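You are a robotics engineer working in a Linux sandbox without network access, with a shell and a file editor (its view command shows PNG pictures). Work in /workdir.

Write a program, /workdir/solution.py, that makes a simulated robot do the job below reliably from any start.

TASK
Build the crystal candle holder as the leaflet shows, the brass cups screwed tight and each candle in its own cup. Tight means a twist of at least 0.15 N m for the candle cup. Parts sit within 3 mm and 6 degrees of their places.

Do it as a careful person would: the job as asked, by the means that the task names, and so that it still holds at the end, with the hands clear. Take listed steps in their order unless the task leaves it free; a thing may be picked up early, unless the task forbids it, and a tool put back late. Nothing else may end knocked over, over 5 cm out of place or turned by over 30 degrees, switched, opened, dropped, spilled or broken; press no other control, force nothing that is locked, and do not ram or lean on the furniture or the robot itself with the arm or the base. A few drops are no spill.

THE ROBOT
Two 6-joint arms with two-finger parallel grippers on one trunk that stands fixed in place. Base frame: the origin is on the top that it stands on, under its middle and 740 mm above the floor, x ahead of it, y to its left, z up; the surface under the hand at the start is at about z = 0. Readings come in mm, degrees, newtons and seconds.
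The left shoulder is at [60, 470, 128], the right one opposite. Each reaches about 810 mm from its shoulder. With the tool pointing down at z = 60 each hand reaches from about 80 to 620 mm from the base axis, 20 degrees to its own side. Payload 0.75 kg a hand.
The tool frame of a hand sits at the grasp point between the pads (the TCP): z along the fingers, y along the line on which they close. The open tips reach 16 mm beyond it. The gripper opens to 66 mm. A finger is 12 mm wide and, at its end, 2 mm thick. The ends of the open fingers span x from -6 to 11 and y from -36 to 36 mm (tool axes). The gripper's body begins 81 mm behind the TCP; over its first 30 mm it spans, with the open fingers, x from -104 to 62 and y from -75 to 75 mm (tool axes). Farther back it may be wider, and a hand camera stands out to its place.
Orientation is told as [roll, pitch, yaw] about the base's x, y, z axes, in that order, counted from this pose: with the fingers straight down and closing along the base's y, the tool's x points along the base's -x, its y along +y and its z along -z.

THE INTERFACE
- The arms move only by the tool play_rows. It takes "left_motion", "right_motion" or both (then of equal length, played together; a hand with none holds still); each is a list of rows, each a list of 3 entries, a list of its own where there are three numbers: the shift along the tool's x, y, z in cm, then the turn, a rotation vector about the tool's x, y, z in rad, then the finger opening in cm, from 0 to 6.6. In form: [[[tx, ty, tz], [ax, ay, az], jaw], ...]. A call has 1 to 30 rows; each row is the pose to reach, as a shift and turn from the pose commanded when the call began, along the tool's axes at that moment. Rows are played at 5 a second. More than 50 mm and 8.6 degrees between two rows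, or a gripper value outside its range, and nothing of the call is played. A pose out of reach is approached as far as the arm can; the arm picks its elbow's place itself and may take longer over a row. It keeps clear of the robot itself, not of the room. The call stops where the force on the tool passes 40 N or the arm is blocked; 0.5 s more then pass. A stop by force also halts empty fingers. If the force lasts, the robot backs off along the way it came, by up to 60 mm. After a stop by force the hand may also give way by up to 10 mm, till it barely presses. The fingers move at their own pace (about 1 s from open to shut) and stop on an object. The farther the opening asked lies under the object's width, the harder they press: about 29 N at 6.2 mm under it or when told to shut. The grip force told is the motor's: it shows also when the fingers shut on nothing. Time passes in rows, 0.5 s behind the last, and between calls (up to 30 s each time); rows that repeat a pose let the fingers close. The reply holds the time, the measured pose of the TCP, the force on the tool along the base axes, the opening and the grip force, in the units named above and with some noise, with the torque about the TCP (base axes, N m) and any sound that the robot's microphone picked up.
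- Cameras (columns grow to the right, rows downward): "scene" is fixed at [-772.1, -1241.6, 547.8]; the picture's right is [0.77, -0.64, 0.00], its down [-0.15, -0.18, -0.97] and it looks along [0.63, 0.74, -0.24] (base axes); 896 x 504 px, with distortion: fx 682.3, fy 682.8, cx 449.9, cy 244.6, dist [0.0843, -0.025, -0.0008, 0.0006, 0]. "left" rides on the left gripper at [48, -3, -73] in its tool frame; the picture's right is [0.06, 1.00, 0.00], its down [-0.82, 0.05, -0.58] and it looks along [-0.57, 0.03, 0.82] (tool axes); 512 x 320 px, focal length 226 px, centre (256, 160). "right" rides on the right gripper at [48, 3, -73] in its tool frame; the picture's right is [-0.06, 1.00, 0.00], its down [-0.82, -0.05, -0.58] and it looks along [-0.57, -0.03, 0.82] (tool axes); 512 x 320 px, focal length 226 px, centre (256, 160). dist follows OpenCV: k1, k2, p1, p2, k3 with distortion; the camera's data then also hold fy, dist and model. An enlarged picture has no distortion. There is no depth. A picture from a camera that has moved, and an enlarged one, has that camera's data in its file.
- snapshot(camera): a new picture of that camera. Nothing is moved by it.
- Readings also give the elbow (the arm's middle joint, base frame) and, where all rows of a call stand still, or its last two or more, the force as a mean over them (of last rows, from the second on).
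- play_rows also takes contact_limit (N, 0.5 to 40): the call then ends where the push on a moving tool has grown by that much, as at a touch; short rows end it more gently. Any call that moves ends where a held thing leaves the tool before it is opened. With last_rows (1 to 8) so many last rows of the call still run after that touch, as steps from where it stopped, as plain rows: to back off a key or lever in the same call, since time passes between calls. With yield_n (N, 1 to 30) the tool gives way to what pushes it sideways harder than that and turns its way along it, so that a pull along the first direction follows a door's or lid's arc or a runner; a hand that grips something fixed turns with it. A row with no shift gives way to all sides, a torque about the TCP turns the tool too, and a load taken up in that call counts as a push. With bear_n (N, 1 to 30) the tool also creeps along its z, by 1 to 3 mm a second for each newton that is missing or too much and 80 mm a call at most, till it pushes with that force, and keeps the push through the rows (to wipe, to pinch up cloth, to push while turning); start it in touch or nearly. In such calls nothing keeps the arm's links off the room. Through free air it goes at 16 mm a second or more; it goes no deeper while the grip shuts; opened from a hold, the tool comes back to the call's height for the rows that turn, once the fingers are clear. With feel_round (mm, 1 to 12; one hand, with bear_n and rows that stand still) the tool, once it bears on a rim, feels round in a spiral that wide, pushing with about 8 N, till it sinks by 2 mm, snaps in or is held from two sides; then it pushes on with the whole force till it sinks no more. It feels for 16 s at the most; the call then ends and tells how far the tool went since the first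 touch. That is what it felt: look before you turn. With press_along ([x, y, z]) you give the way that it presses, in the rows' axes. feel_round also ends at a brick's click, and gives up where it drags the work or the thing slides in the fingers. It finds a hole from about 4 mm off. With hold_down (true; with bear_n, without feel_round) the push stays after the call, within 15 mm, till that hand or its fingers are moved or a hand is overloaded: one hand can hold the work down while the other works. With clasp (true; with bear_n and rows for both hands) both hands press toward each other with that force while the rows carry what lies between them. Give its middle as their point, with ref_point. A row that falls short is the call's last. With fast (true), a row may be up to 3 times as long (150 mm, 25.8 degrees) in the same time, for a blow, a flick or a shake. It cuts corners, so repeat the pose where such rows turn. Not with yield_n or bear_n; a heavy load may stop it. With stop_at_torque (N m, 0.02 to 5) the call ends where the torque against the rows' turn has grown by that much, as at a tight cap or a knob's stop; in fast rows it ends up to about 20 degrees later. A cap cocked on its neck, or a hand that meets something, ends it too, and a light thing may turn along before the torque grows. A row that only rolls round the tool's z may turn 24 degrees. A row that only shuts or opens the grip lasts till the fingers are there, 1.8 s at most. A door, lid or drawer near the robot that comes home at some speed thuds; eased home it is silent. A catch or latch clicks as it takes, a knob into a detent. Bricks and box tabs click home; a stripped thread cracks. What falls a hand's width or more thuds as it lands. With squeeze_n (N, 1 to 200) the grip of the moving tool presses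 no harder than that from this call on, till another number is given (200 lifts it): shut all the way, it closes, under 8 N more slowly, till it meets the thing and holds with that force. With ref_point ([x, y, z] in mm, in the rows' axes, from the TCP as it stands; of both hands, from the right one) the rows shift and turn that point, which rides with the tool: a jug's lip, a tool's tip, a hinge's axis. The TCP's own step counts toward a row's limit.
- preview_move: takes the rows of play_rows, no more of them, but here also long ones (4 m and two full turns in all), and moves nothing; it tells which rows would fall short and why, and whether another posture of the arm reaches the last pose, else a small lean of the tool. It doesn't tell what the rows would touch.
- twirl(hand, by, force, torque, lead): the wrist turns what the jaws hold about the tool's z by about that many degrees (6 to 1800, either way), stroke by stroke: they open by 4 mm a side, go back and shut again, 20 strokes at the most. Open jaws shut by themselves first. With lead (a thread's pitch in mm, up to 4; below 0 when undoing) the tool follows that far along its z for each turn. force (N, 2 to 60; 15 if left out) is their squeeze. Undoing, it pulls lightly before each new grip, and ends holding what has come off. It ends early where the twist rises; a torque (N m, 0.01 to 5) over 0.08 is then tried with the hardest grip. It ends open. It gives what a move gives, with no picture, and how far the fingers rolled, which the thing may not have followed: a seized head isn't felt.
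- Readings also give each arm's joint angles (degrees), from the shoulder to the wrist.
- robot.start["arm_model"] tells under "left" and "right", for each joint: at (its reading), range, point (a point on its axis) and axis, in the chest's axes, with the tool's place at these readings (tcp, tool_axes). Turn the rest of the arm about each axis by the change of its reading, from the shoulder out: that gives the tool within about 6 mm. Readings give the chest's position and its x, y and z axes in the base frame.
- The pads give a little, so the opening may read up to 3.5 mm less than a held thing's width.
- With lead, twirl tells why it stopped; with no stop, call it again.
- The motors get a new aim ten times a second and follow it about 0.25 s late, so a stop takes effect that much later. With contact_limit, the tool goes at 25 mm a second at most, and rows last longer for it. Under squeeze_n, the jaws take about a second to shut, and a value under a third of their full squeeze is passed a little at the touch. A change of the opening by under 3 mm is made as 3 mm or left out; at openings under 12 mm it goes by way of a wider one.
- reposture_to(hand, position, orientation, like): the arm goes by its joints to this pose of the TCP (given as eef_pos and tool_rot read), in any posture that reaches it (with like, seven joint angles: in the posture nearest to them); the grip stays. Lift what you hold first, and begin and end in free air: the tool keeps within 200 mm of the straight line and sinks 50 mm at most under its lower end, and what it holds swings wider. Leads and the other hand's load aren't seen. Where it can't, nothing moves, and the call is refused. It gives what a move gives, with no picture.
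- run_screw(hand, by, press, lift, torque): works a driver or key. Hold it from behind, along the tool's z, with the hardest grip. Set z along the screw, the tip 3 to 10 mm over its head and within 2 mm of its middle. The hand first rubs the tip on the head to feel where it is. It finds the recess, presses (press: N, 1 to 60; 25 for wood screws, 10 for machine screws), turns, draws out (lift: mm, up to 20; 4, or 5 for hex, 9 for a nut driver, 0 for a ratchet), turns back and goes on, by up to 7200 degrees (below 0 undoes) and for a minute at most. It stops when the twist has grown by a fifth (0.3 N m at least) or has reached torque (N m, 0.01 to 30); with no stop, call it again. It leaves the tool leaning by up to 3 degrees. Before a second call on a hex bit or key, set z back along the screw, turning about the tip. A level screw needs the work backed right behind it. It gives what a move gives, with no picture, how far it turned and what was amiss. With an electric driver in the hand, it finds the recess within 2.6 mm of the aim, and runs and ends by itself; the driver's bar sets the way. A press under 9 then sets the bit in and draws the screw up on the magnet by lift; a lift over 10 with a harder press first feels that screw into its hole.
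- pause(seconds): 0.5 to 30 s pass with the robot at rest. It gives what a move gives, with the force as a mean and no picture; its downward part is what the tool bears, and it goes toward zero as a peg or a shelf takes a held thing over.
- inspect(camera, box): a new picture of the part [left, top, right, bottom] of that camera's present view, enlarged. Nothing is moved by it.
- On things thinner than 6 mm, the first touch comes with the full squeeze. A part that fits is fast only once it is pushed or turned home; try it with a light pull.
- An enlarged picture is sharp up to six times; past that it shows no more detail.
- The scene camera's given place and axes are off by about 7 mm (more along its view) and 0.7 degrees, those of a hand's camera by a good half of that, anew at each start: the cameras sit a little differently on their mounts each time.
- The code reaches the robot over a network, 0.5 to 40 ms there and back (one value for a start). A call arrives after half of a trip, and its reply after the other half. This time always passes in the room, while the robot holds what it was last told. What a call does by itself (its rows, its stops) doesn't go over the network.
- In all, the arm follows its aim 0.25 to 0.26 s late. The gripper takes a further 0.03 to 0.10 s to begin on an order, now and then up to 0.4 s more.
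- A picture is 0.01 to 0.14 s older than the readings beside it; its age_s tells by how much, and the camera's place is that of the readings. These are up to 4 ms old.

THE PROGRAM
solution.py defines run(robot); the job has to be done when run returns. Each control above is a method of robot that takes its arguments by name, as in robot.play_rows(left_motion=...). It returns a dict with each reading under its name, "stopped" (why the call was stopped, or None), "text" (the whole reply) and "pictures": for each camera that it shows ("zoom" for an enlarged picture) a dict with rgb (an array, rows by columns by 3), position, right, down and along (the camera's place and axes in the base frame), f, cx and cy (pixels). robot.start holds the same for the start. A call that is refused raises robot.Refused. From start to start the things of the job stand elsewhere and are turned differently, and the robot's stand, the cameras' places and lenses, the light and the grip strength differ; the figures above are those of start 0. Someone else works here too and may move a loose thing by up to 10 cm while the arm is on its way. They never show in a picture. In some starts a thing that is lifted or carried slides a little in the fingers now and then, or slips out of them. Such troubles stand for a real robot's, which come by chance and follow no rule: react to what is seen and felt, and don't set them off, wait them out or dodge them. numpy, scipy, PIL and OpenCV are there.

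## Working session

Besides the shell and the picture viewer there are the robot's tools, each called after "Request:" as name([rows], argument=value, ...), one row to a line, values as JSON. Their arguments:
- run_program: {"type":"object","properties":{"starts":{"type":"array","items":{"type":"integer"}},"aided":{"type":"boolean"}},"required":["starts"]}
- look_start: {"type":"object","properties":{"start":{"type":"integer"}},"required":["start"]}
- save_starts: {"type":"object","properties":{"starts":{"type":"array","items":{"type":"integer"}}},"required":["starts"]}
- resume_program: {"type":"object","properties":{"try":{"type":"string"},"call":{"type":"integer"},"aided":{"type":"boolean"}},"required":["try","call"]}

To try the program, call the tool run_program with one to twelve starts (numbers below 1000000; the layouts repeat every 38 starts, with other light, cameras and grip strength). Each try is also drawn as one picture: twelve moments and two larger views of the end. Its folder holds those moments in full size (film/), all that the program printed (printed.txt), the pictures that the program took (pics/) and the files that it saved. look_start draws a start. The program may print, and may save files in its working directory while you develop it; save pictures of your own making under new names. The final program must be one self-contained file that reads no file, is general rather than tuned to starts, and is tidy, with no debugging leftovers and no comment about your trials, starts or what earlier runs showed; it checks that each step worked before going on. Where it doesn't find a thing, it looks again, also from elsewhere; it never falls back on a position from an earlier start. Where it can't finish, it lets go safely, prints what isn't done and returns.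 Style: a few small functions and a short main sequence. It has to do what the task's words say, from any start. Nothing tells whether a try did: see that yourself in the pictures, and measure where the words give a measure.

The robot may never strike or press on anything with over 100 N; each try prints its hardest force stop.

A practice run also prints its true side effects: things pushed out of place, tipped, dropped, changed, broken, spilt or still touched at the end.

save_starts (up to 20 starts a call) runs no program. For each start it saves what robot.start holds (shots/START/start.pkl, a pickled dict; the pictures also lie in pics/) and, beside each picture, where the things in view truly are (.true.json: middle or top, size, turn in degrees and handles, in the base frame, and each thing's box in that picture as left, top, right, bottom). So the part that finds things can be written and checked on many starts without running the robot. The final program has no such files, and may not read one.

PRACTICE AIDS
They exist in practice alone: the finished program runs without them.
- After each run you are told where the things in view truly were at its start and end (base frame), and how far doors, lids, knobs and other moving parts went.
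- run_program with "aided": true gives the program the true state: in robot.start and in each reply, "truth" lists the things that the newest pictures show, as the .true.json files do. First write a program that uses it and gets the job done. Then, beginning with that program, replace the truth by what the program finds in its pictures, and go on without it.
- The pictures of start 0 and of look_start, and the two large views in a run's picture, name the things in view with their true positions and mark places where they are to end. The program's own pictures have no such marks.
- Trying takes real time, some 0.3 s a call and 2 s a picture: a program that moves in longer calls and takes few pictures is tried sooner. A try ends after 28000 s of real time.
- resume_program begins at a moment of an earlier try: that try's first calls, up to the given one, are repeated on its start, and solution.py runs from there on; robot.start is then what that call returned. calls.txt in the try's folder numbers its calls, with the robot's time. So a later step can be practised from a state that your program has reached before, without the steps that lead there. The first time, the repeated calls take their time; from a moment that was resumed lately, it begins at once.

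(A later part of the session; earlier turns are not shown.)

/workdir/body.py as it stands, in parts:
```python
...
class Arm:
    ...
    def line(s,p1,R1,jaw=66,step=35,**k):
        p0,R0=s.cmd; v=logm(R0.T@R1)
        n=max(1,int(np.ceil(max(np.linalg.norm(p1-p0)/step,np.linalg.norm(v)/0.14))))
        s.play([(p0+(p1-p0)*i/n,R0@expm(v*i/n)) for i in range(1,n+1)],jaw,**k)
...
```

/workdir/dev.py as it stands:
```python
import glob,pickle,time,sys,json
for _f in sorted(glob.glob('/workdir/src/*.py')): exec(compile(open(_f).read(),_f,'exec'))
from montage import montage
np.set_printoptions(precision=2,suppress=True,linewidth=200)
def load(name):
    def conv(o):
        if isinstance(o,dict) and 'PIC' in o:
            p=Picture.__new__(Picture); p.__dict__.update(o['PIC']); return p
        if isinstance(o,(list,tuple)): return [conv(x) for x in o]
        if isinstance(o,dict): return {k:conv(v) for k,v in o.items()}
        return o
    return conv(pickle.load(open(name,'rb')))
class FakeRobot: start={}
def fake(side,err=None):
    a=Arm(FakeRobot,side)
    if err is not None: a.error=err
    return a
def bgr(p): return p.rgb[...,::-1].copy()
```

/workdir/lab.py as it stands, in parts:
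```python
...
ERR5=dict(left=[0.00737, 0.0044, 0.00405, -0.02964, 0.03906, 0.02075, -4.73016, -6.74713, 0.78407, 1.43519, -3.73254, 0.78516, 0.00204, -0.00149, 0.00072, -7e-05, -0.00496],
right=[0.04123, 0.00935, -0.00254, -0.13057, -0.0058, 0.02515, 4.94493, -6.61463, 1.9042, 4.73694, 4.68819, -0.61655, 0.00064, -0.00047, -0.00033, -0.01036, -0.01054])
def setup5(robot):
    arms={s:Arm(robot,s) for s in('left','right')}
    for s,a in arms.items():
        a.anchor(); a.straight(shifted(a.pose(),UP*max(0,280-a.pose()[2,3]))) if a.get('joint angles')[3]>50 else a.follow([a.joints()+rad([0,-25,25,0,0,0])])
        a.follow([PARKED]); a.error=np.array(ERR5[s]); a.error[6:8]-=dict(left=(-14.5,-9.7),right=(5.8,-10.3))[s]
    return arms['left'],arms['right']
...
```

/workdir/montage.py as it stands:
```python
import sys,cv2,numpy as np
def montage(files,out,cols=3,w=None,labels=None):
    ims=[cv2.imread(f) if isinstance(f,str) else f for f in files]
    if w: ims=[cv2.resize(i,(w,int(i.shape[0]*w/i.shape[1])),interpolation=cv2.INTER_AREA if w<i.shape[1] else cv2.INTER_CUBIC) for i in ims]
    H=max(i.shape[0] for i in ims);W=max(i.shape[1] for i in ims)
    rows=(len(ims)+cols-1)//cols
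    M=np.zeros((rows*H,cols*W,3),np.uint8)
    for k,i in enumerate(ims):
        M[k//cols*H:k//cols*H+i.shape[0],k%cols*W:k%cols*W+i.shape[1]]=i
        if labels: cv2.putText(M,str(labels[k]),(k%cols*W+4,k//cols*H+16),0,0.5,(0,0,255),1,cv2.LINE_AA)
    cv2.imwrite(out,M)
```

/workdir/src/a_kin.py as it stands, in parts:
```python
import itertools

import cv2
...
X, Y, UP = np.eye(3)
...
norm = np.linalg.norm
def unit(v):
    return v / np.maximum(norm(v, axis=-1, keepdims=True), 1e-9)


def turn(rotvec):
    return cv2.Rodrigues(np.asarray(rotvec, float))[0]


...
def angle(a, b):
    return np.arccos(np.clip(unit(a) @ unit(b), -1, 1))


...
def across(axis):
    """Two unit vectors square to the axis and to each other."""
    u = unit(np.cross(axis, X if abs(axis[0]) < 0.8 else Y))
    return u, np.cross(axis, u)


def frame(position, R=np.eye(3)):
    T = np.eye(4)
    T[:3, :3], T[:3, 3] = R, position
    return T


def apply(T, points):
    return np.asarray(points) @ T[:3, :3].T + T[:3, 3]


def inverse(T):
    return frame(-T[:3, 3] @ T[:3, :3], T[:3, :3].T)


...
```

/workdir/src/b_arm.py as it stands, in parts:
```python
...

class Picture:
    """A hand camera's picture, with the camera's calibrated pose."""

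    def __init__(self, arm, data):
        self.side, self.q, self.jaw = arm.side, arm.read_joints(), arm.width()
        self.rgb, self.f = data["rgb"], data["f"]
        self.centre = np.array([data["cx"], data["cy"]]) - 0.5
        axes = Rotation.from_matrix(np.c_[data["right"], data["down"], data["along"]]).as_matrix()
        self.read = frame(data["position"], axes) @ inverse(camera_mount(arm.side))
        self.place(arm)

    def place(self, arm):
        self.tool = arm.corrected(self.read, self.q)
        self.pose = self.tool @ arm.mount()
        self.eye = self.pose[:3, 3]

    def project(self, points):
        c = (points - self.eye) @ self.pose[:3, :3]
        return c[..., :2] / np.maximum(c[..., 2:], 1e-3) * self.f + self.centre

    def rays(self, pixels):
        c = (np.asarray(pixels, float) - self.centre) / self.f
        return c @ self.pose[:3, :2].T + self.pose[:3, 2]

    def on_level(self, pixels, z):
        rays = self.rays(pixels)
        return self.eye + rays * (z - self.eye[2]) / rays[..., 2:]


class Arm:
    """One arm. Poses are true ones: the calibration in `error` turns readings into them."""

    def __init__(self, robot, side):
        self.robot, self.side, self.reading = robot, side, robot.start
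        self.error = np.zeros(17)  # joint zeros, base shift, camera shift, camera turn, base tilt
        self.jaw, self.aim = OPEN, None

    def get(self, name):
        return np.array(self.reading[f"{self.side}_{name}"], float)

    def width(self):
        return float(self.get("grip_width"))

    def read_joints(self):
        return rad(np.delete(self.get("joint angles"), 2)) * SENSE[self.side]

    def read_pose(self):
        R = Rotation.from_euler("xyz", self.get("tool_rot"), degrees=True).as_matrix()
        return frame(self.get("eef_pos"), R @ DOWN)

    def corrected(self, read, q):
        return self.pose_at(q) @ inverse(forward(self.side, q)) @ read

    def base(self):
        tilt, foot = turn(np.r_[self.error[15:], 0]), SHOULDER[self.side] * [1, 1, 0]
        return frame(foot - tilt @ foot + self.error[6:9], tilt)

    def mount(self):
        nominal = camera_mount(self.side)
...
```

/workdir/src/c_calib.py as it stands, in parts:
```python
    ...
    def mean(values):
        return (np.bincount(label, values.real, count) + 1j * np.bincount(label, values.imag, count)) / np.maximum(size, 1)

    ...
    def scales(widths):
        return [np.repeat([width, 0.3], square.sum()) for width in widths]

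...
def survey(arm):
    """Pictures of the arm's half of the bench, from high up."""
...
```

```bash
cd /workdir; cat runs/013_start5/printed.txt
```

```text
left (400, 300) -26 0 [-27.  16. 111.   0.  53.  -1.] every row is in reach
left (400, 300) -26 10 [-27.  11. 119.   0.  40.  -1.] every row is in reach
left (400, 300) -26 20 [-27.   7. 127.   1.  26.  -1.] every row is in reach
left (400, 300) -26 30 [-27.   5. 135.   2.  10.  -3.] every row is in reach
left (400, 300) -26 45 [ -27.    6.  144.  178.   15. -178.] every row is in reach
left (400, 300) -26 60 [ -27.   13.  151.  179.   44. -180.] (120, "the arm can't take that pose from this posture")
left (400, 300) -26 90 [-27.  41. 151. 179. 102. 180.] every row is in reach
left (500, 200) -26 0 [-32.  39.  71.   0.  70.  -6.] every row is in reach
left (500, 200) -26 30 [-33.  25. 103.   9.  23. -14.] every row is in reach
left (500, 200) -26 45 [ -34.   23.  114.  109.    6. -115.] every row is in reach
left (395, 280) -60 0 [-30.  17. 110.   0.  54.  30.] every row is in reach
left (395, 280) -60 15 [-25.  11. 120. -14.  37.  45.] every row is in reach
left (395, 280) -60 30 [-20.   8. 130. -48.  26.  81.] every row is in reach
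left (395, 280) -60 45 [-14.  10. 137. -94.  30. 130.] every row is in reach
left (300, 100) -57 0 [-57.  26.  95.   0.  59.  -0.] every row is in reach
left (300, 100) -57 30 [-57.  14. 121.   0.  15.  -0.] every row is in reach
left (300, 100) -57 45 [ -57.   13.  132.  180.   10. -180.] every row is in reach
left (450, 250) -60 -1 [ -29.   26.   94.   -1.   59. -149.] every row is in reach
left (450, 250) -60 -20 [ -24.   19.  109.  -19.   37. -130.] every row is in reach
left (450, 250) -60 -30 [ -21.   17.  116.  -40.   29. -109.] every row is in reach
left (450, 250) -60 -45 [-17.  18. 124. -86.  29. -61.] every row is in reach
left (450, 250) -60 -60 [ -13.   22.  129. -114.   44.  -30.] every row is in reach
left (260, 470) 0.0 0 [  0. -13. 149.   0.  45.   0.] every row is in reach
left (220, 470) 0.0 0 [  0. -22. 156.   0.  46.   0.] (np.float64(10.0), "the arm would meet the robot's body")
left (190, 470) 0.0 0 [  0. -29. 161.   0.  48.   0.] (np.float64(43.0), "the arm would meet the robot's body")
left (170, 470) 0.0 0 [  0. -35. 164.   0.  51.   0.] (np.float64(76.0), "the arm would meet the robot's body")
left (150, 470) 0.0 0 [  0. -42. 167.   0.  55.   0.] (np.float64(76.0), "the arm would meet the robot's body")
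left (60, 330) -90.0 0 [-90. -27. 159.   0.  47.  -0.] (np.float64(13.0), "the arm would meet the robot's body")
left (60, 300) -90.0 0 [-90. -19. 154.   0.  45.   0.] (np.float64(1.0), "the arm would meet the robot's body")
left (100, 100) -83.8298249049704 0 [-84.  15. 113.   0.  52.   0.] every row is in reach
left (60, 60) -90.0 0 [-90.  21. 103.   0.  56.   0.] (np.float64(40.0), "the arm would meet the robot's body")
left (0, 100) -99.21102654081668 0 [-99.  15. 112.   0.  53.   0.] (120, "the arm would meet the robot's body")
right (400, -300) 26 0 [ 27.  16. 111.   0.  53.   1.] every row is in reach
right (400, -300) 26 30 [ 27.   5. 135.  -2.  10.   3.] every row is in reach
right (400, -300) 26 45 [  27.    6.  144. -178.   15.  178.] (np.float64(76.0), "the arm can't take that pose from this posture")
```

```bash
cd /workdir; cat > t.py <<'E'
from dev import *
C=load('runs/011_start5/close.pkl')
def side(p,c,half,s):
    d=unit(p.eye-c); u=unit(np.cross(UP,d)); w=np.cross(d,u)
    a,z=np.meshgrid(np.arange(-half,half,1/s),np.arange(half,-half,-1/s))
    P=c+a[...,None]*u+z[...,None]*w; uv=p.project(P).astype(np.float32)
    O=cv2.remap(bgr(p),uv[...,0],uv[...,1],cv2.INTER_CUBIC); O=(255*(O/255.)**.6).astype(np.uint8)
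    for g in np.arange(-half,half+1,5):
        k=int((g+half)*s); cv2.line(O,(k,0),(k,8),(0,0,255)); cv2.line(O,(0,k),(8,k),(0,0,255))
    cv2.putText(O,'elev %.0f d %.0f'%(np.degrees(np.arcsin(d[2])),norm(p.eye-c)),(60,25),0,.5,(0,0,255))
    return O
ims=[]
for i in (0,1):
  for k,dz in (('ball',(6,-7,-17)),('dish',(0,0,0)),('cup',(0,0,0))):
    ims.append(side(C[k][i],C[k+'_at'][i][:3,3]+dz,30,10))
for i in (0,3): cv2.circle(ims[i],(300,300),225,(0,0,255),1)
montage(ims,'v/m.png',3)
E
python t.py
```

```text
(no output)
```

View /workdir/v/m.png

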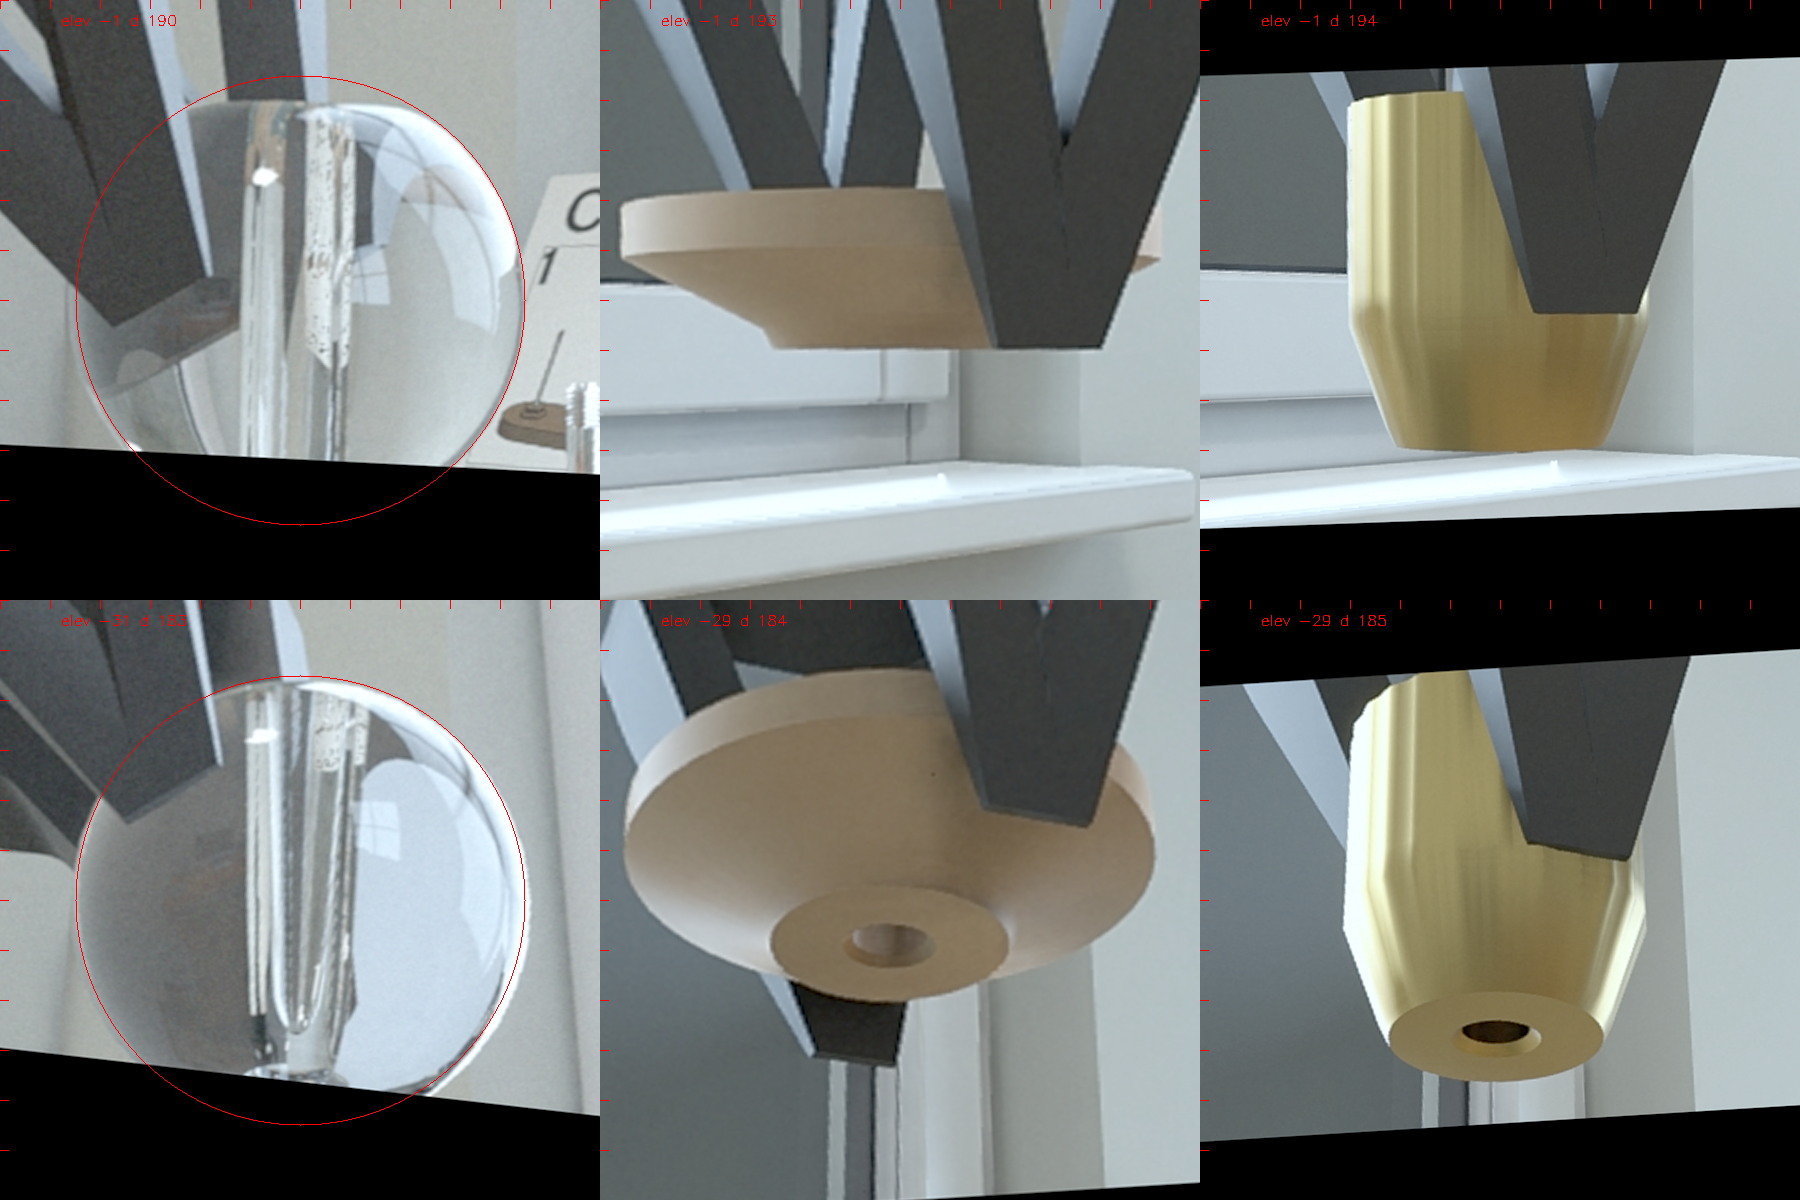

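```bash
cd /workdir; cat > src/d_shape.py <<'E'
# ---------------------------------------------------------------- the parts, and fitting them to pictures

class Shape:
    """A solid of revolution. Its outline (radius, height) runs from the top's inside round to the bottom's."""

    def __init__(self, name, outline, sphere=0.0):
        self.name, self.outline, self.sphere = name, np.array(outline, float), sphere
        self.radius = max(self.outline[:, 0].max(), sphere)
        self.bottom, self.top = self.outline[:, 1].min(), self.outline[:, 1].max()
        self.solid = np.zeros((int((self.top - self.bottom) * 4) + 4, int(self.radius * 4) + 3), np.uint8)
        cv2.fillPoly(self.solid, [np.round(self.cell(*self.outline.T)).astype(np.int32)], 1)
        self.solid = cv2.erode(self.solid, np.ones((3, 3)))

    def cell(self, r, z):
        return np.stack([r, z - self.bottom + 0.25], axis=-1) * 4

    def hides(self, points, eye):
        """Which of these points the solid hides from the eye (all in its own axes)."""
        way = points[:, None] + unit(eye - points)[:, None] * np.linspace(0.8, 7.5, 28)[:, None] ** 2
        cells = np.round(self.cell(norm(way[..., :2], axis=-1), way[..., 2])).astype(int)
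        cells = np.clip(cells, 0, np.array(self.solid.shape[::-1]) - 1)
        return self.solid[cells[..., 1], cells[..., 0]].any(1)

    @functools.cache
    def contour(self, distance, elevation):
        """Points on the edges seen from an eye in the x-z plane, and the edges' directions there."""
        eye = distance * np.array([np.cos(elevation), 0, np.sin(elevation)])
        points, alongs = [], []
        for r, z in self.outline[self.outline[:, 0] > 0]:
            a = np.linspace(0, 2 * np.pi, int(np.clip(3 * r, 12, 60)), endpoint=False)
            points.append(np.c_[r * np.cos(a), r * np.sin(a), z + 0 * a])
            alongs.append(np.c_[-np.sin(a), np.cos(a), 0 * a])
        for (r0, z0), (r1, z1) in zip(self.outline, self.outline[1:]):
            cosine = (r0 + (r1 - r0) * (eye[2] - z0) / (z1 - z0 + 1e-9)) / (eye[0] + 1e-9)
            if abs(cosine) < 1 and z1 < z0 and not self.sphere:
                for sine in np.sqrt(1 - cosine ** 2) * np.array([-1, 1]):
                    a, b = np.array([[r0 * cosine, r0 * sine, z0], [r1 * cosine, r1 * sine, z1]])
                    count = int(norm(np.cross(b - a, unit(eye))) / 2 + 0.5)
                    points.append(np.linspace(a, b, 2 * count + 1)[1::2])
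                    alongs.append(np.tile(unit(b - a), (count, 1)))
        points, alongs = np.concatenate(points), np.concatenate(alongs)
        shown = ~self.hides(points, eye)
        if self.sphere:
            points, alongs, shown = self.with_sphere(points, alongs, eye)
        return points[shown], alongs[shown]

    def with_sphere(self, points, alongs, eye):
        rim = norm(points, axis=1) > self.sphere - 1
        shown = (np.sign(points[:, 2]) * eye[2] > self.top) | (rim & (points @ eye > self.sphere ** 2))
        near = self.sphere / norm(eye)
        a = np.linspace(0, 2 * np.pi, 120, endpoint=False)[:, None]
        outward = np.cos(a) * Y + np.sin(a) * np.cross(unit(eye), Y)
        circle = self.sphere * (near * unit(eye) + np.sqrt(1 - near ** 2) * outward)
        return (np.r_[points, circle], np.r_[alongs, np.cross(unit(eye), outward)],
                np.r_[shown, np.abs(circle[:, 2]) < self.top])


BALL = Shape("ball", [(4.6, 19), (12, 19), (12, -19), (4.6, -19)], sphere=22.5)
SPOOL = Shape("spool", [(3.6, 6), (4.6, 7), (12, 7), (13, 4), (10.3, 0.5), (10.3, -0.5), (13, -4), (12, -7),
                        (4.6, -7), (3.6, -6)])
DISH = Shape("dish", [(3.6, 0), (4.6, 1), (21, 1), (25.5, 7), (27, 7), (27, 1.5), (13, -5), (12, -7),
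                      (4.6, -7), (3.6, -6)])
CUP = Shape("cup", [(0, -3), (11.2, -3), (11.2, 15.5), (12.4, 17), (14.9, 17), (14.9, -5), (10.6, -17),
                    (4.5, -17), (3.3, -15.8), (0, -9)])
CANDLE = Shape("candle", [(0, 45), (3, 45), (10.5, 33), (10.5, -45), (0, -45)])


class Part:
    """A shape at a place."""

    def __init__(self, shape, centre, axis=UP, score=0.0):
        self.shape, self.centre, self.axis, self.score = shape, np.array(centre, float), axis, score

    def moved(self, T):
        return Part(self.shape, apply(T, self.centre), T[:3, :3] @ self.axis, self.score)

    def nudged(self, step):
        """Shifted by the first three numbers and turned by the last three."""
        return Part(self.shape, self.centre + step[:3], turn(step[3:]) @ self.axis)

    def contour(self, eye):
        sight = eye - self.centre
        level = unit(sight - sight @ self.axis * self.axis + 1e-3 * across(self.axis)[0])
        axes = np.array([level, np.cross(self.axis, level), self.axis])
        elevation = np.round((np.pi / 2 - angle(sight, self.axis)) / 0.04) * 0.04
        points, alongs = self.shape.contour(np.exp(np.round(np.log(norm(sight)) * 8) / 8), elevation)
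        return self.centre + points @ axes, alongs @ axes


def agreement(parts, pictures, steps, blur):
    """How well the pictures' edges follow the parts' (0 to 1) after each of these small common steps."""
    total, count = np.zeros(len(steps)), 0
    middle = np.mean([part.centre for part in parts], axis=0)
    for picture in pictures:
        points, alongs = (np.concatenate(v) for v in zip(*(part.contour(picture.eye) for part in parts)))
        shown = picture.shows(points)
        if shown.sum() < 8:
            continue
        points, alongs = points[shown], alongs[shown]
        pixels = picture.project(points)
        direction = unit(picture.project(points + 0.1 * alongs) - pixels) @ [1, 1j]
        motions = np.r_[np.repeat(np.eye(3)[:, None], len(points), 1), np.cross(np.eye(3)[:, None], points - middle)]
        slopes = (picture.project(points + 1e-3 * motions) - pixels) / 1e-3
        places = pixels + np.tensordot(steps, slopes, 1)
        edges = picture.edges_at(places, blur * np.median(norm(slopes[:3], axis=-1).max(0)))
        total -= (edges @ np.conj(direction) ** 2).real
        count += len(points)
    return total / max(count, 30)


def fit(parts, pictures, spread, rounds=12, finest=0.1):
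    """Move the parts together, by about the spread (6 by n) at most, until they match the pictures."""
    random, spread = np.random.default_rng(0), np.atleast_2d(spread)
    reach = max(part.shape.radius for part in parts)
    done, width = np.zeros(len(spread)), np.eye(len(spread))
    for _ in range(rounds):
        tries = random.normal(size=(300, len(spread))) @ width
        steps = tries @ spread
        blur = max(finest, 0.3 * (steps * np.r_[1, 1, 1, np.full(3, reach)]).std(0).max())
        scores = agreement(parts, pictures, steps, blur)
        scores -= 0.005 * scores.max() * norm(done + tries, axis=1) ** 2
        best = tries[np.argsort(-scores)[:20]]
        done += best.mean(0)
        width = np.linalg.cholesky(0.8 * np.atleast_2d(np.cov(best.T)) + 0.2 * width.T @ width).T
        step, middle = best.mean(0) @ spread, np.mean([part.centre for part in parts], axis=0)
        move = frame(middle + step[:3] - turn(step[3:]) @ middle, turn(step[3:]))
        parts = [part.moved(move) for part in parts]
    for part in parts:
        part.score = agreement([part], pictures, np.zeros((1, 6)), finest)[0]
    return parts


def freedom(shift, tilt=0.0, axis=UP):
    """A spread for `fit`: shifts along x, y and z, and tilts of the axis."""
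    rows = np.r_[np.c_[np.diag(np.broadcast_to(shift, 3)), np.zeros((3, 3))],
                 np.c_[np.zeros((2, 3)), tilt * np.array(across(axis))]]
    return rows[rows.any(1)]


E
python - <<'E'
s=open('/workdir/src/a_kin.py').read()
s=s.replace("import itertools\n","import functools\nimport itertools\n")
open('/workdir/src/a_kin.py','w').write(s)
s=open('/workdir/src/b_arm.py').read()
s=s.replace('''        return self.eye + rays * (z - self.eye[2]) / rays[..., 2:]
''','''        return self.eye + rays * (z - self.eye[2]) / rays[..., 2:]

    @functools.cached_property
    def clear(self):
        """Where the fingers do not block the view."""
        clear = np.ones(self.rgb.shape[:2], np.uint8)
        for corners in fingers(self.jaw):
            cv2.fillConvexPoly(clear, cv2.convexHull(self.project(apply(self.tool, corners)).astype(np.int32)), 0)
        return cv2.erode(clear, np.ones((5, 5)), borderValue=0) > 0

    def shows(self, points):
        u, v = np.clip(self.project(points), 0, np.array(self.clear.shape[::-1]) - 1).astype(int).T
        return self.clear[v, u].T

    @functools.cached_property
    def edges(self):
        """Edges as complex numbers (angle: twice the gradient's, size: up to 1), at ever coarser scales."""
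        colour = cv2.GaussianBlur(np.log(self.rgb.astype(np.float32) + 12), (0, 0), 1.0)
        gx, gy = (cv2.Sobel(colour, cv2.CV_32F, *order, scale=1 / 8) for order in ((1, 0), (0, 1)))
        field = np.dstack([(gx * gx - gy * gy).sum(2), (2 * gx * gy).sum(2)])
        size = norm(field, axis=-1)
        floor = 6 * np.median(size[self.clear]) + 1e-4
        levels = [field * (self.clear / (cv2.dilate(size, np.ones((5, 5))) + floor))[..., None]]
        for gain in (1.5, 1.7, 1.8, 1.8, 1.8):
            levels.append(gain * cv2.pyrDown(levels[-1]))
        return levels

    def edges_at(self, pixels, blur):
        level = int(np.clip(np.round(np.log2(blur)), 0, len(self.edges) - 1))
        values = cv2.remap(self.edges[level], (pixels / 2 ** level).astype(np.float32), None, cv2.INTER_LINEAR)
        return values.view(np.complex64)[..., 0]
''')
s=s.replace('''class Picture:''','''def fingers(jaw):
    """Corners of the two fingers, in the tool's axes."""
    sections = [(16, -5.5, 6, 0, 2), (-25, -20, 21, 4, 22), (-35, -24, 29, 5, 26), (-46, -25, 29, 6, 28)]
    corners = np.array([(x, jaw / 2 + y, z) for z, *xs, inner, outer in sections for x in xs for y in (inner, outer)])
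    return corners, corners * [1, -1, 1]


class Picture:''')
open('/workdir/src/b_arm.py','w').write(s)
s=open('/workdir/dev.py').read()
s+='''
def draw(p,parts,gamma=.7,fing=False):
    O=(255*(bgr(p)/255.)**gamma).astype(np.uint8)
    for part in parts:
        pts,_=part.contour(p.eye); ok=p.shows(pts)
        for (u,v),k in zip(p.project(pts),ok):
            if abs(u)<5000 and abs(v)<5000: cv2.circle(O,(int(u*16),int(v*16)),14,(0,0,255) if k else (255,0,0),-1,cv2.LINE_AA,4)
    if fing: cv2.drawContours(O,cv2.findContours(p.clear.astype(np.uint8),cv2.RETR_LIST,cv2.CHAIN_APPROX_NONE)[0],-1,(0,255,0))
    return O
def pp(p): return f'{p.shape.name} {p.centre} tilt {np.degrees(angle(p.axis,UP)):.1f} ax {p.axis} s {p.score:.2f}'
'''
open('/workdir/dev.py','w').write(s)
E
cat > t.py <<'E'
from dev import *
C=load('runs/009_start5/close.pkl'); H=load('runs/011_start5/close.pkl')
oL=np.array([-14.5,-9.7,0]); oR=np.array([5.8,-10.3,0]); ims=[]
for sh,c,pics in ((BALL,oL+(262,461,19),C['ball'][:1]),(BALL,oL+(379,344,28),C['ball'][1:2]),(SPOOL,oL+(395,280,16),C['spool']),(DISH,oR+(450,-130,16),C['dish']),(CUP,oR+(451,-212,26),C['cup']),(CANDLE,oR+(270,-7,59),C['candle'][1:])):
    t=time.time(); p,=fit([Part(sh,c+(3,-2,1))],pics,freedom((4,4,1),.1),rounds=16); print(pp(p),p.centre-c,time.time()-t)
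    ims+=[draw(x,[p],fing=True) for x in pics]
for sh,k,c in ((BALL,'ball',(0,0,14)),(DISH,'dish',(0,0,10)),(CUP,'cup',(0,0,14))):
    x=H[k+'_own'][0]; p,=fit([Part(sh,apply(x.tool,c))],[x],freedom(3,.1),rounds=16); print(pp(p),pp(p.moved(inverse(x.tool))))
    ims.append(draw(x,[p],fing=True))
ims.append(draw(H['dish_own'][1],[],fing=True))
montage(ims,'v/m.png',4,w=500)
E
python t.py
```

```text
ball [247.54 450.55  18.09] tilt 2.1 ax [ 0.03 -0.01  1.  ] s 0.37 [ 0.04 -0.75 -0.91] 0.05098104476928711
ball [364.46 334.37  27.93] tilt 6.2 ax [ 0.1  -0.03  0.99] s 0.54 [-0.04  0.07 -0.07] 0.03592538833618164
spool [380.35 270.1   16.21] tilt 0.1 ax [0. 0. 1.] s 0.45 [-0.15 -0.2   0.21] 0.06446385383605957
dish [ 455.58 -140.41   16.52] tilt 1.3 ax [0.02 0.01 1.  ] s 0.44 [-0.22 -0.11  0.52] 0.07806777954101562
cup [ 456.81 -222.36   26.91] tilt 0.2 ax [-0. -0.  1.] s 0.44 [ 0.01 -0.06  0.91] 0.03743767738342285
candle [275.39 -16.47  59.4 ] tilt 3.5 ax [0.03 0.05 1.  ] s 0.29 [-0.41  0.83  0.4 ] 0.03683614730834961
ball [253.14  -0.91 216.04] tilt 5.4 ax [ 0.05 -0.08  1.  ] s 0.36 ball [-2.41  0.55 20.55] tilt 146.3 ax [-0.55  0.01 -0.83] s 0.36
dish [250.4    1.49 219.66] tilt 0.3 ax [ 0.   -0.01  1.  ] s 0.57 dish [-1.17 -0.14  9.91] tilt 179.9 ax [ 0.  0. -1.] s 0.57
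cup [249.75  -2.14 216.95] tilt 1.1 ax [-0.    0.02  1.  ] s 0.39 cup [ 0.78 -0.2  12.93] tilt 179.1 ax [-0.01  0.01 -1.  ] s 0.39
```

View /workdir/v/m.png

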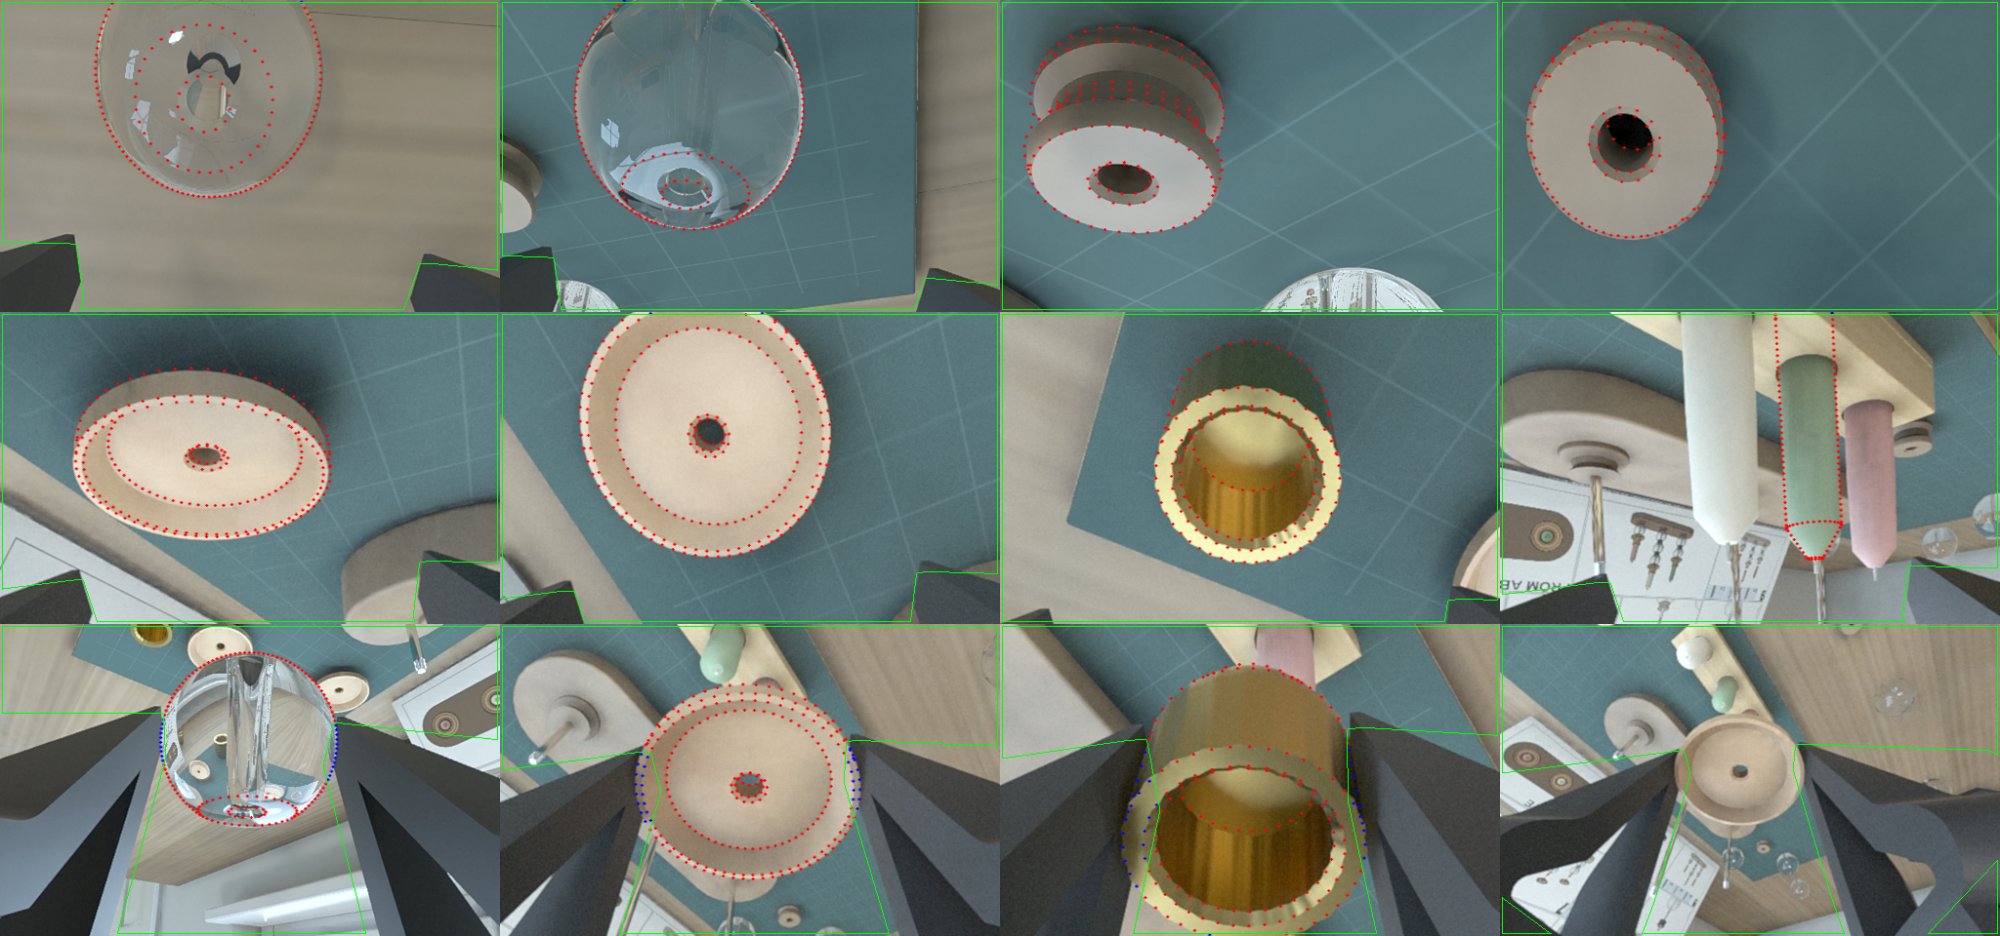

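```bash
cd /workdir; python - <<'E'
s=open('/workdir/src/b_arm.py').read()
s=s.replace('''        for corners in fingers(self.jaw):
            cv2.fillConvexPoly(clear, cv2.convexHull(self.project(apply(self.tool, corners)).astype(np.int32)), 0)
''','''        for finger in self.project(apply(self.tool, fingers(self.jaw))).astype(np.int32):
            for piece in zip(finger, finger[1:]):
                cv2.fillConvexPoly(clear, cv2.convexHull(np.concatenate(piece)), 0)
''')
s=s.replace('''    """Corners of the two fingers, in the tool's axes."""
    sections = [(16, -5.5, 6, 0, 2), (-25, -20, 21, 4, 22), (-35, -24, 29, 5, 26), (-46, -25, 29, 6, 28)]
    corners = np.array([(x, jaw / 2 + y, z) for z, *xs, inner, outer in sections for x in xs for y in (inner, outer)])
    return corners, corners * [1, -1, 1]
''','''    """The corners of cross sections of the two fingers, from the tip back, in the tool's axes."""
    sections = [(16, -5.5, 6, 0, 2), (-5, -12.5, 13, 2, 13), (-25, -20, 21, 4.5, 22), (-35, -24, 29, 6, 26),
                (-46, -25, 29, 7, 28), (-62, -21, 24, 7, 28)]
    corners = [[(x, jaw / 2 + y, z) for x in xs for y in (inner, outer)] for z, *xs, inner, outer in sections]
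    return np.array([corners, np.multiply(corners, [1, -1, 1])])
''')
open('/workdir/src/b_arm.py','w').write(s)
E
cat > t.py <<'E'
from dev import *
C=load('runs/009_start5/close.pkl'); D=load('runs/008_start5/survey.pkl')
exec(open('lab.py').read().split('def setup5')[0].split("ERR5=")[1].join(['ERR5=','']))
off=dict(left=np.array([-14.5,-9.7]),right=np.array([5.8,-10.3]))
A={}
for s in off:
    A[s]=fake(s,np.array(ERR5[s])); A[s].error[6:8]-=off[s]
S=[p for s in off for v in D['V'][s] for p in v]; K=[p for v in C.values() for p in v]
for p in S+K: p.place(A[p.side])
import pickle; 
res=[]
for y,top in ((170,149),(70,201),(-30,97)):
    rod=Shape('rod',[(0,0),(2,0),(3,-1.3),(3,45-top),(0,45-top)])
    for s in off:
        pics=[p for p in S if p.side==s and p.shows(np.array([[420,y,60.],[420,y,top]])).any()]
        best=max((fit([Part(rod,(x,y+dy,top))],pics,freedom((4,4,1)),rounds=12)[0] for x in (415,425) for dy in (-5,5)),key=lambda p:p.score)
        print(s,len(pics),pp(best))
    p,=fit([best],K,freedom((1,1,2)),rounds=16); print('close',pp(p)); res.append(p)
ims=[draw(x,res) for k in ('rod','tall','short','candle') for x in C[k]]
# ring Hough for the collar
Hs=np.zeros((100,100)); a=np.linspace(0,2*np.pi,60,endpoint=False)
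for r in res:
  for p in K+S:
    if not p.shows(r.centre[None]*[1,1,0]+[0,0,40]).all(): continue
    R,Z=np.meshgrid(np.arange(100)*.25,np.arange(100)*-.25+48)
    P=np.stack([r.centre[0]+R[...,None]*np.cos(a),r.centre[1]+R[...,None]*np.sin(a),Z[...,None]+0*a],-1).reshape(-1,60,3)
    uv=p.project(P); d=unit(p.project(P+.1*np.c_[-np.sin(a),np.cos(a),0*a])-uv)@[1,1j]
    Hs+=-(p.edges_at(uv,1)*np.conj(d)**2).real.mean(1).reshape(100,100)
from scipy.ndimage import maximum_filter
for i,j in sorted(zip(*np.nonzero(Hs==maximum_filter(Hs,5))),key=lambda k:-Hs[k])[:8]: print('ring r',j*.25,'z',48-i*.25,Hs[i,j])
ims.append(cv2.resize(cv2.applyColorMap((np.clip(Hs/Hs.max(),0,1)*255).astype(np.uint8),2),(512,320)))
montage(ims,'v/m.png',4,w=500)
E
python t.py
```

```text
left 3 rod [399.6  174.93 149.35] tilt 0.0 ax [0. 0. 1.] s 0.45
right 2 rod [399.85 176.51 149.04] tilt 0.0 ax [0. 0. 1.] s 0.37
close rod [400.32 174.64 149.27] tilt 0.0 ax [0. 0. 1.] s 0.27
left 6 rod [399.63  75.01 199.33] tilt 0.0 ax [0. 0. 1.] s 0.51
right 3 rod [406.42  83.61 200.6 ] tilt 0.0 ax [0. 0. 1.] s 0.37
close rod [406.74  82.64 199.4 ] tilt 0.0 ax [0. 0. 1.] s 0.15
left 3 rod [399.72 -24.83  97.76] tilt 0.0 ax [0. 0. 1.] s 0.44
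right 4 rod [399.23 -24.43  97.79] tilt 0.0 ax [0. 0. 1.] s 0.32
close rod [400.89 -23.43  97.5 ] tilt 0.0 ax [0. 0. 1.] s 0.31
ring r 19.0 z 32.25 4.112765802118921
ring r 19.5 z 34.75 3.7239995779068717
ring r 17.0 z 31.25 3.322084573725738
ring r 18.5 z 28.75 3.1928517138300627
ring r 14.25 z 30.0 2.998819229066
ring r 15.0 z 32.75 2.9840955240809817
ring r 14.75 z 43.5 2.899062260244108
ring r 14.5 z 40.75 2.8595346295481257
```

View /workdir/v/m.png

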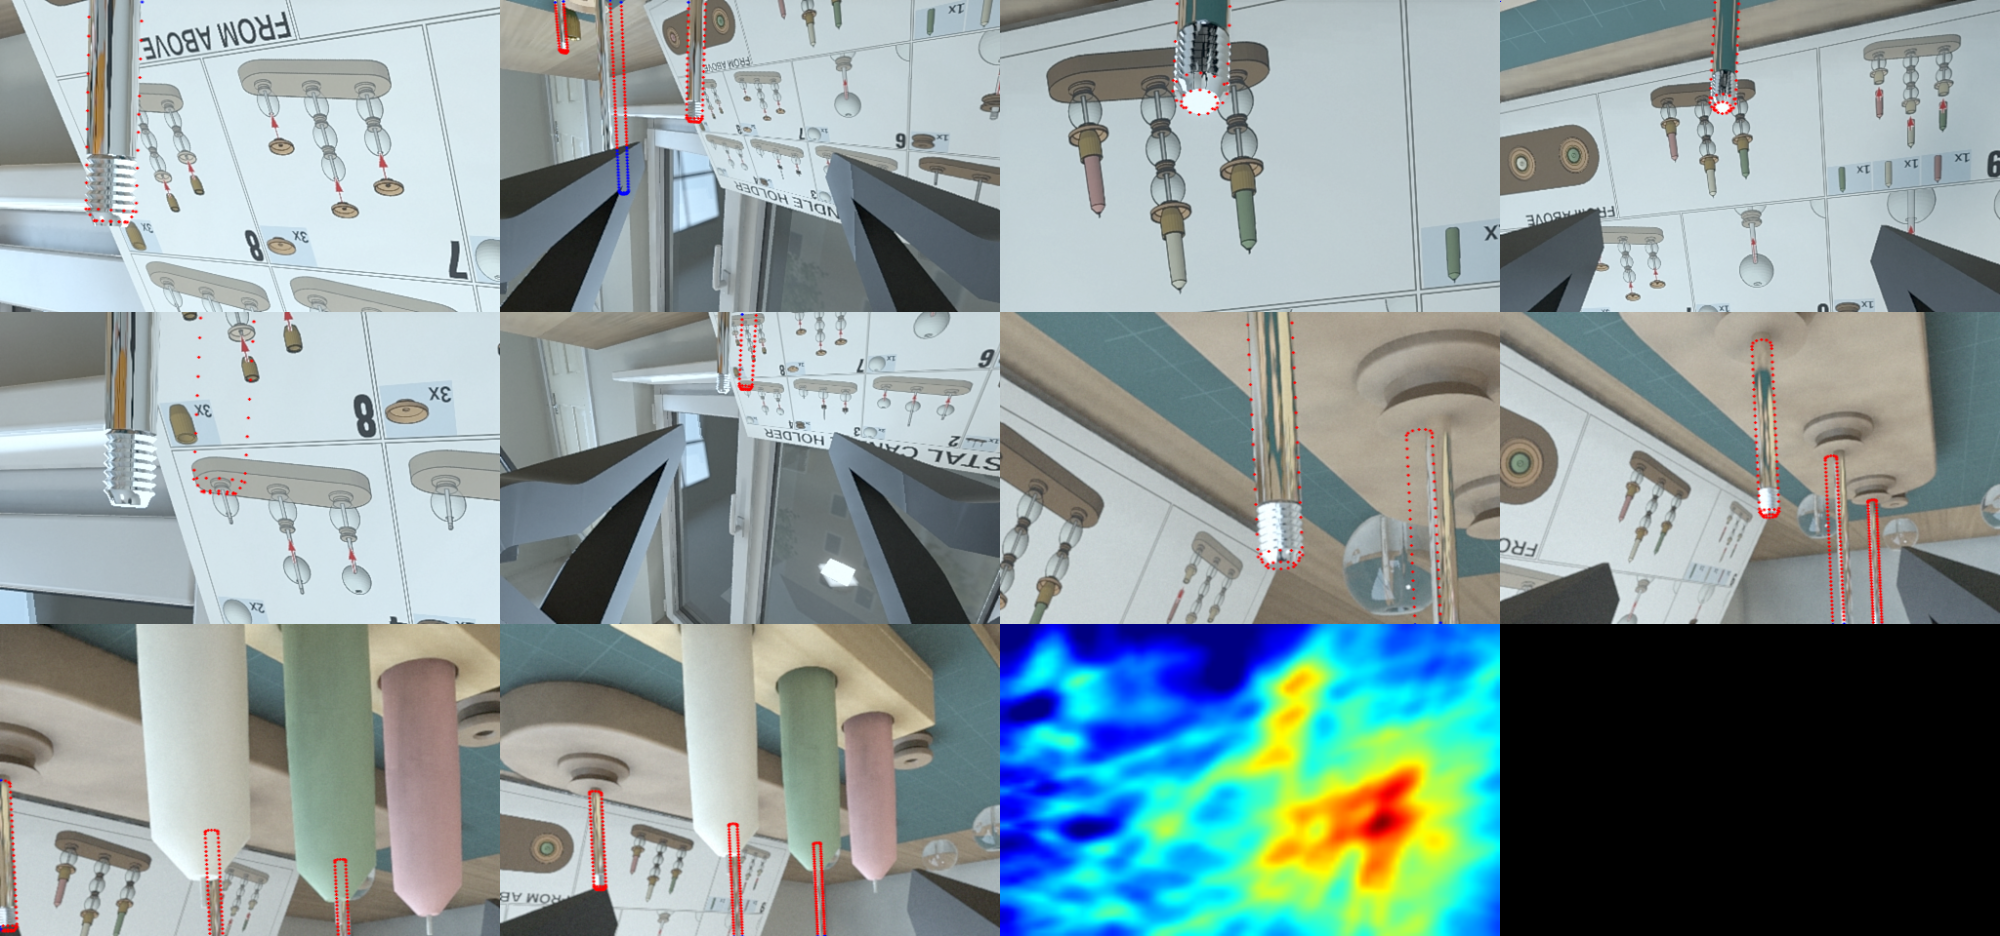

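```bash
cd /workdir; cat > t.py <<'E'
import json,glob,collections,numpy as np
cnt=collections.defaultdict(list)
for n in range(38):
    th={}
    for f in glob.glob(f'shots/{n}/pics/*.true.json'):
        for t in json.load(open(f))['things']: th[(t['name'],tuple(t['centre']))]=t
    c=[(k[1][0],k[1][1]+{'green':0,'cream':45,'pink':-45}[k[0].split()[0]]) for k in th if k[0].endswith('candle')]
    cnt[c[0]].append(n)
    off=np.array(c[0])
    odd=[(k[0][:12],k[1],t['tilt']) for k,t in th.items() if t['tilt']>3 and t['tilt']<175]
    near=[(k[0][-5:],k[1][:2]) for k in th if min(np.hypot(k[1][0]-60,abs(k[1][1])-470)-190,np.hypot(*k[1][:2])-125)<0]
    far=[(k[0][-5:],k[1][:2]) for k in th if np.hypot(k[1][0]-60,abs(k[1][1])-470)>540 and not k[0].endswith('candle')]
    print(n,c[0],len(th),'odd',odd,'near',near,'far',far)
print(dict(cnt))
E
python t.py | sed 's/\.0//g'
```

```text
0 (220, -57) 16 odd [('spool spacer', (167, 204, 12), 33), ('candle cup', (343, -320, 15), 90)] near [(' ball', (91, 61)), (' ball', (87, 342))] far []
1 (220, -57) 16 odd [('drip dish', (306, -297, 13), 33)] near [(' ball', (116, 318))] far []
2 (220, -7) 16 odd [] near [(' ball', (104, 321))] far []
3 (120, -57) 16 odd [('spool spacer', (360, 267, 12), 90), ('drip dish', (67, -275, 12), 32)] near [('pacer', (37, 102)), (' ball', (125, 332)), (' ball', (197, 392)), ('andle', (120, -12)), ('e cup', (5, -123))] far []
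4 (270, -7) 16 odd [] near [('pacer', (176, 426))] far []
5 (270, -7) 16 odd [] near [(' dish', (79, -81)), (' ball', (90, 314))] far [('e cup', (608, -167))]
6 (270, -7) 16 odd [] near [(' ball', (140, 309)), ('e cup', (104, 36))] far [(' dish', (580, -215))]
7 (220, -57) 16 odd [] near [(' ball', (216, 400))] far [(' ball', (580, 244))]
8 (220, -57) 16 odd [('spool spacer', (168, 144, 13), 38)] near [('pacer', (113, 345))] far []
9 (220, -57) 16 odd [] near [(' ball', (100, 326))] far []
10 (220, -57) 16 odd [] near [(' dish', (51, -103))] far []
11 (220, -57) 16 odd [('spool spacer', (357, 347, 13), 37), ('drip dish', (466, -273, 8), 6)] near [(' ball', (221, 437))] far []
12 (120, -57) 16 odd [('candle cup', (186, -323, 15), 90)] near [(' ball', (80, 291)), ('pacer', (185, 406)), (' ball', (3, 115)), ('andle', (120, -12))] far []
13 (220, -57) 16 odd [('drip dish', (163, -205, 11), 25), ('drip dish', (280, -296, 13), 34)] near [] far []
14 (270, -7) 16 odd [('candle cup', (402, -269, 15), 90)] near [(' ball', (244, 452)), ('e cup', (112, -2))] far [(' ball', (585, 320))]
15 (220, -57) 16 odd [('spool spacer', (163, 150, 11), 25)] near [('e cup', (65, -61))] far []
16 (220, -57) 16 odd [] near [(' ball', (220, 423)), (' ball', (151, 333))] far []
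17 (220, -57) 16 odd [] near [(' ball', (201, 420)), (' dish', (19, -96))] far []
18 (270, -7) 16 odd [] near [] far []
19 (120, -57) 16 odd [] near [(' ball', (198, 409)), (' dish', (-36, -94)), ('andle', (120, -12))] far []
20 (220, -7) 16 odd [] near [(' ball', (74, 307)), ('pacer', (149, 304)), ('e cup', (53, -91))] far []
21 (220, -57) 16 odd [] near [(' ball', (97, 288))] far []
22 (270, -7) 16 odd [('crystal ball', (368, 408, 21), 13)] near [] far [(' dish', (572, -208))]
23 (220, -57) 16 odd [('spool spacer', (169, -196, 13), 40)] near [('pacer', (222, 385))] far []
24 (220, -7) 16 odd [('drip dish', (174, -239, 14), 36)] near [('e cup', (74, -84))] far [(' dish', (555, -241))]
25 (220, -57) 16 odd [] near [('pacer', (191, 379)), (' ball', (67, 319))] far []
26 (220, -57) 16 odd [] near [(' ball', (146, 358))] far []
27 (220, -57) 16 odd [('crystal ball', (196, 397, 22), 119)] near [(' ball', (196, 397))] far []
28 (270, -7) 16 odd [] near [(' ball', (239, 452))] far [(' ball', (635, 326)), (' dish', (547, -226))]
29 (220, -57) 16 odd [] near [(' ball', (65, 300)), (' ball', (208, 375))] far [('pacer', (422, 69))]
30 (170, -57) 16 odd [] near [(' ball', (131, 304)), (' ball', (224, 435))] far []
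31 (170, -7) 16 odd [('spool spacer', (117, 311, 12), 32)] near [(' ball', (234, 456)), ('pacer', (117, 311)), (' ball', (-24, 323))] far []
32 (220, -57) 16 odd [] near [] far []
33 (270, -7) 16 odd [] near [('pacer', (119, -9))] far []
34 (270, -7) 16 odd [] near [('pacer', (126, 323)), ('e cup', (119, 19))] far []
35 (270, -7) 16 odd [('spool spacer', (504, 355, 12), 30)] near [('pacer', (139, 352))] far []
36 (270, -7) 16 odd [] near [(' ball', (219, 449))] far [('pacer', (477, 56))]
37 (220, -57) 16 odd [] near [] far []
{(220, -57): [0, 1, 7, 8, 9, 10, 11, 13, 15, 16, 17, 21, 23, 25, 26, 27, 29, 32, 37], (220, -7): [2, 20, 24], (120, -57): [3, 12, 19], (270, -7): [4, 5, 6, 14, 18, 22, 28, 33, 34, 35, 36], (170, -57): [30], (170, -7): [31]}
```

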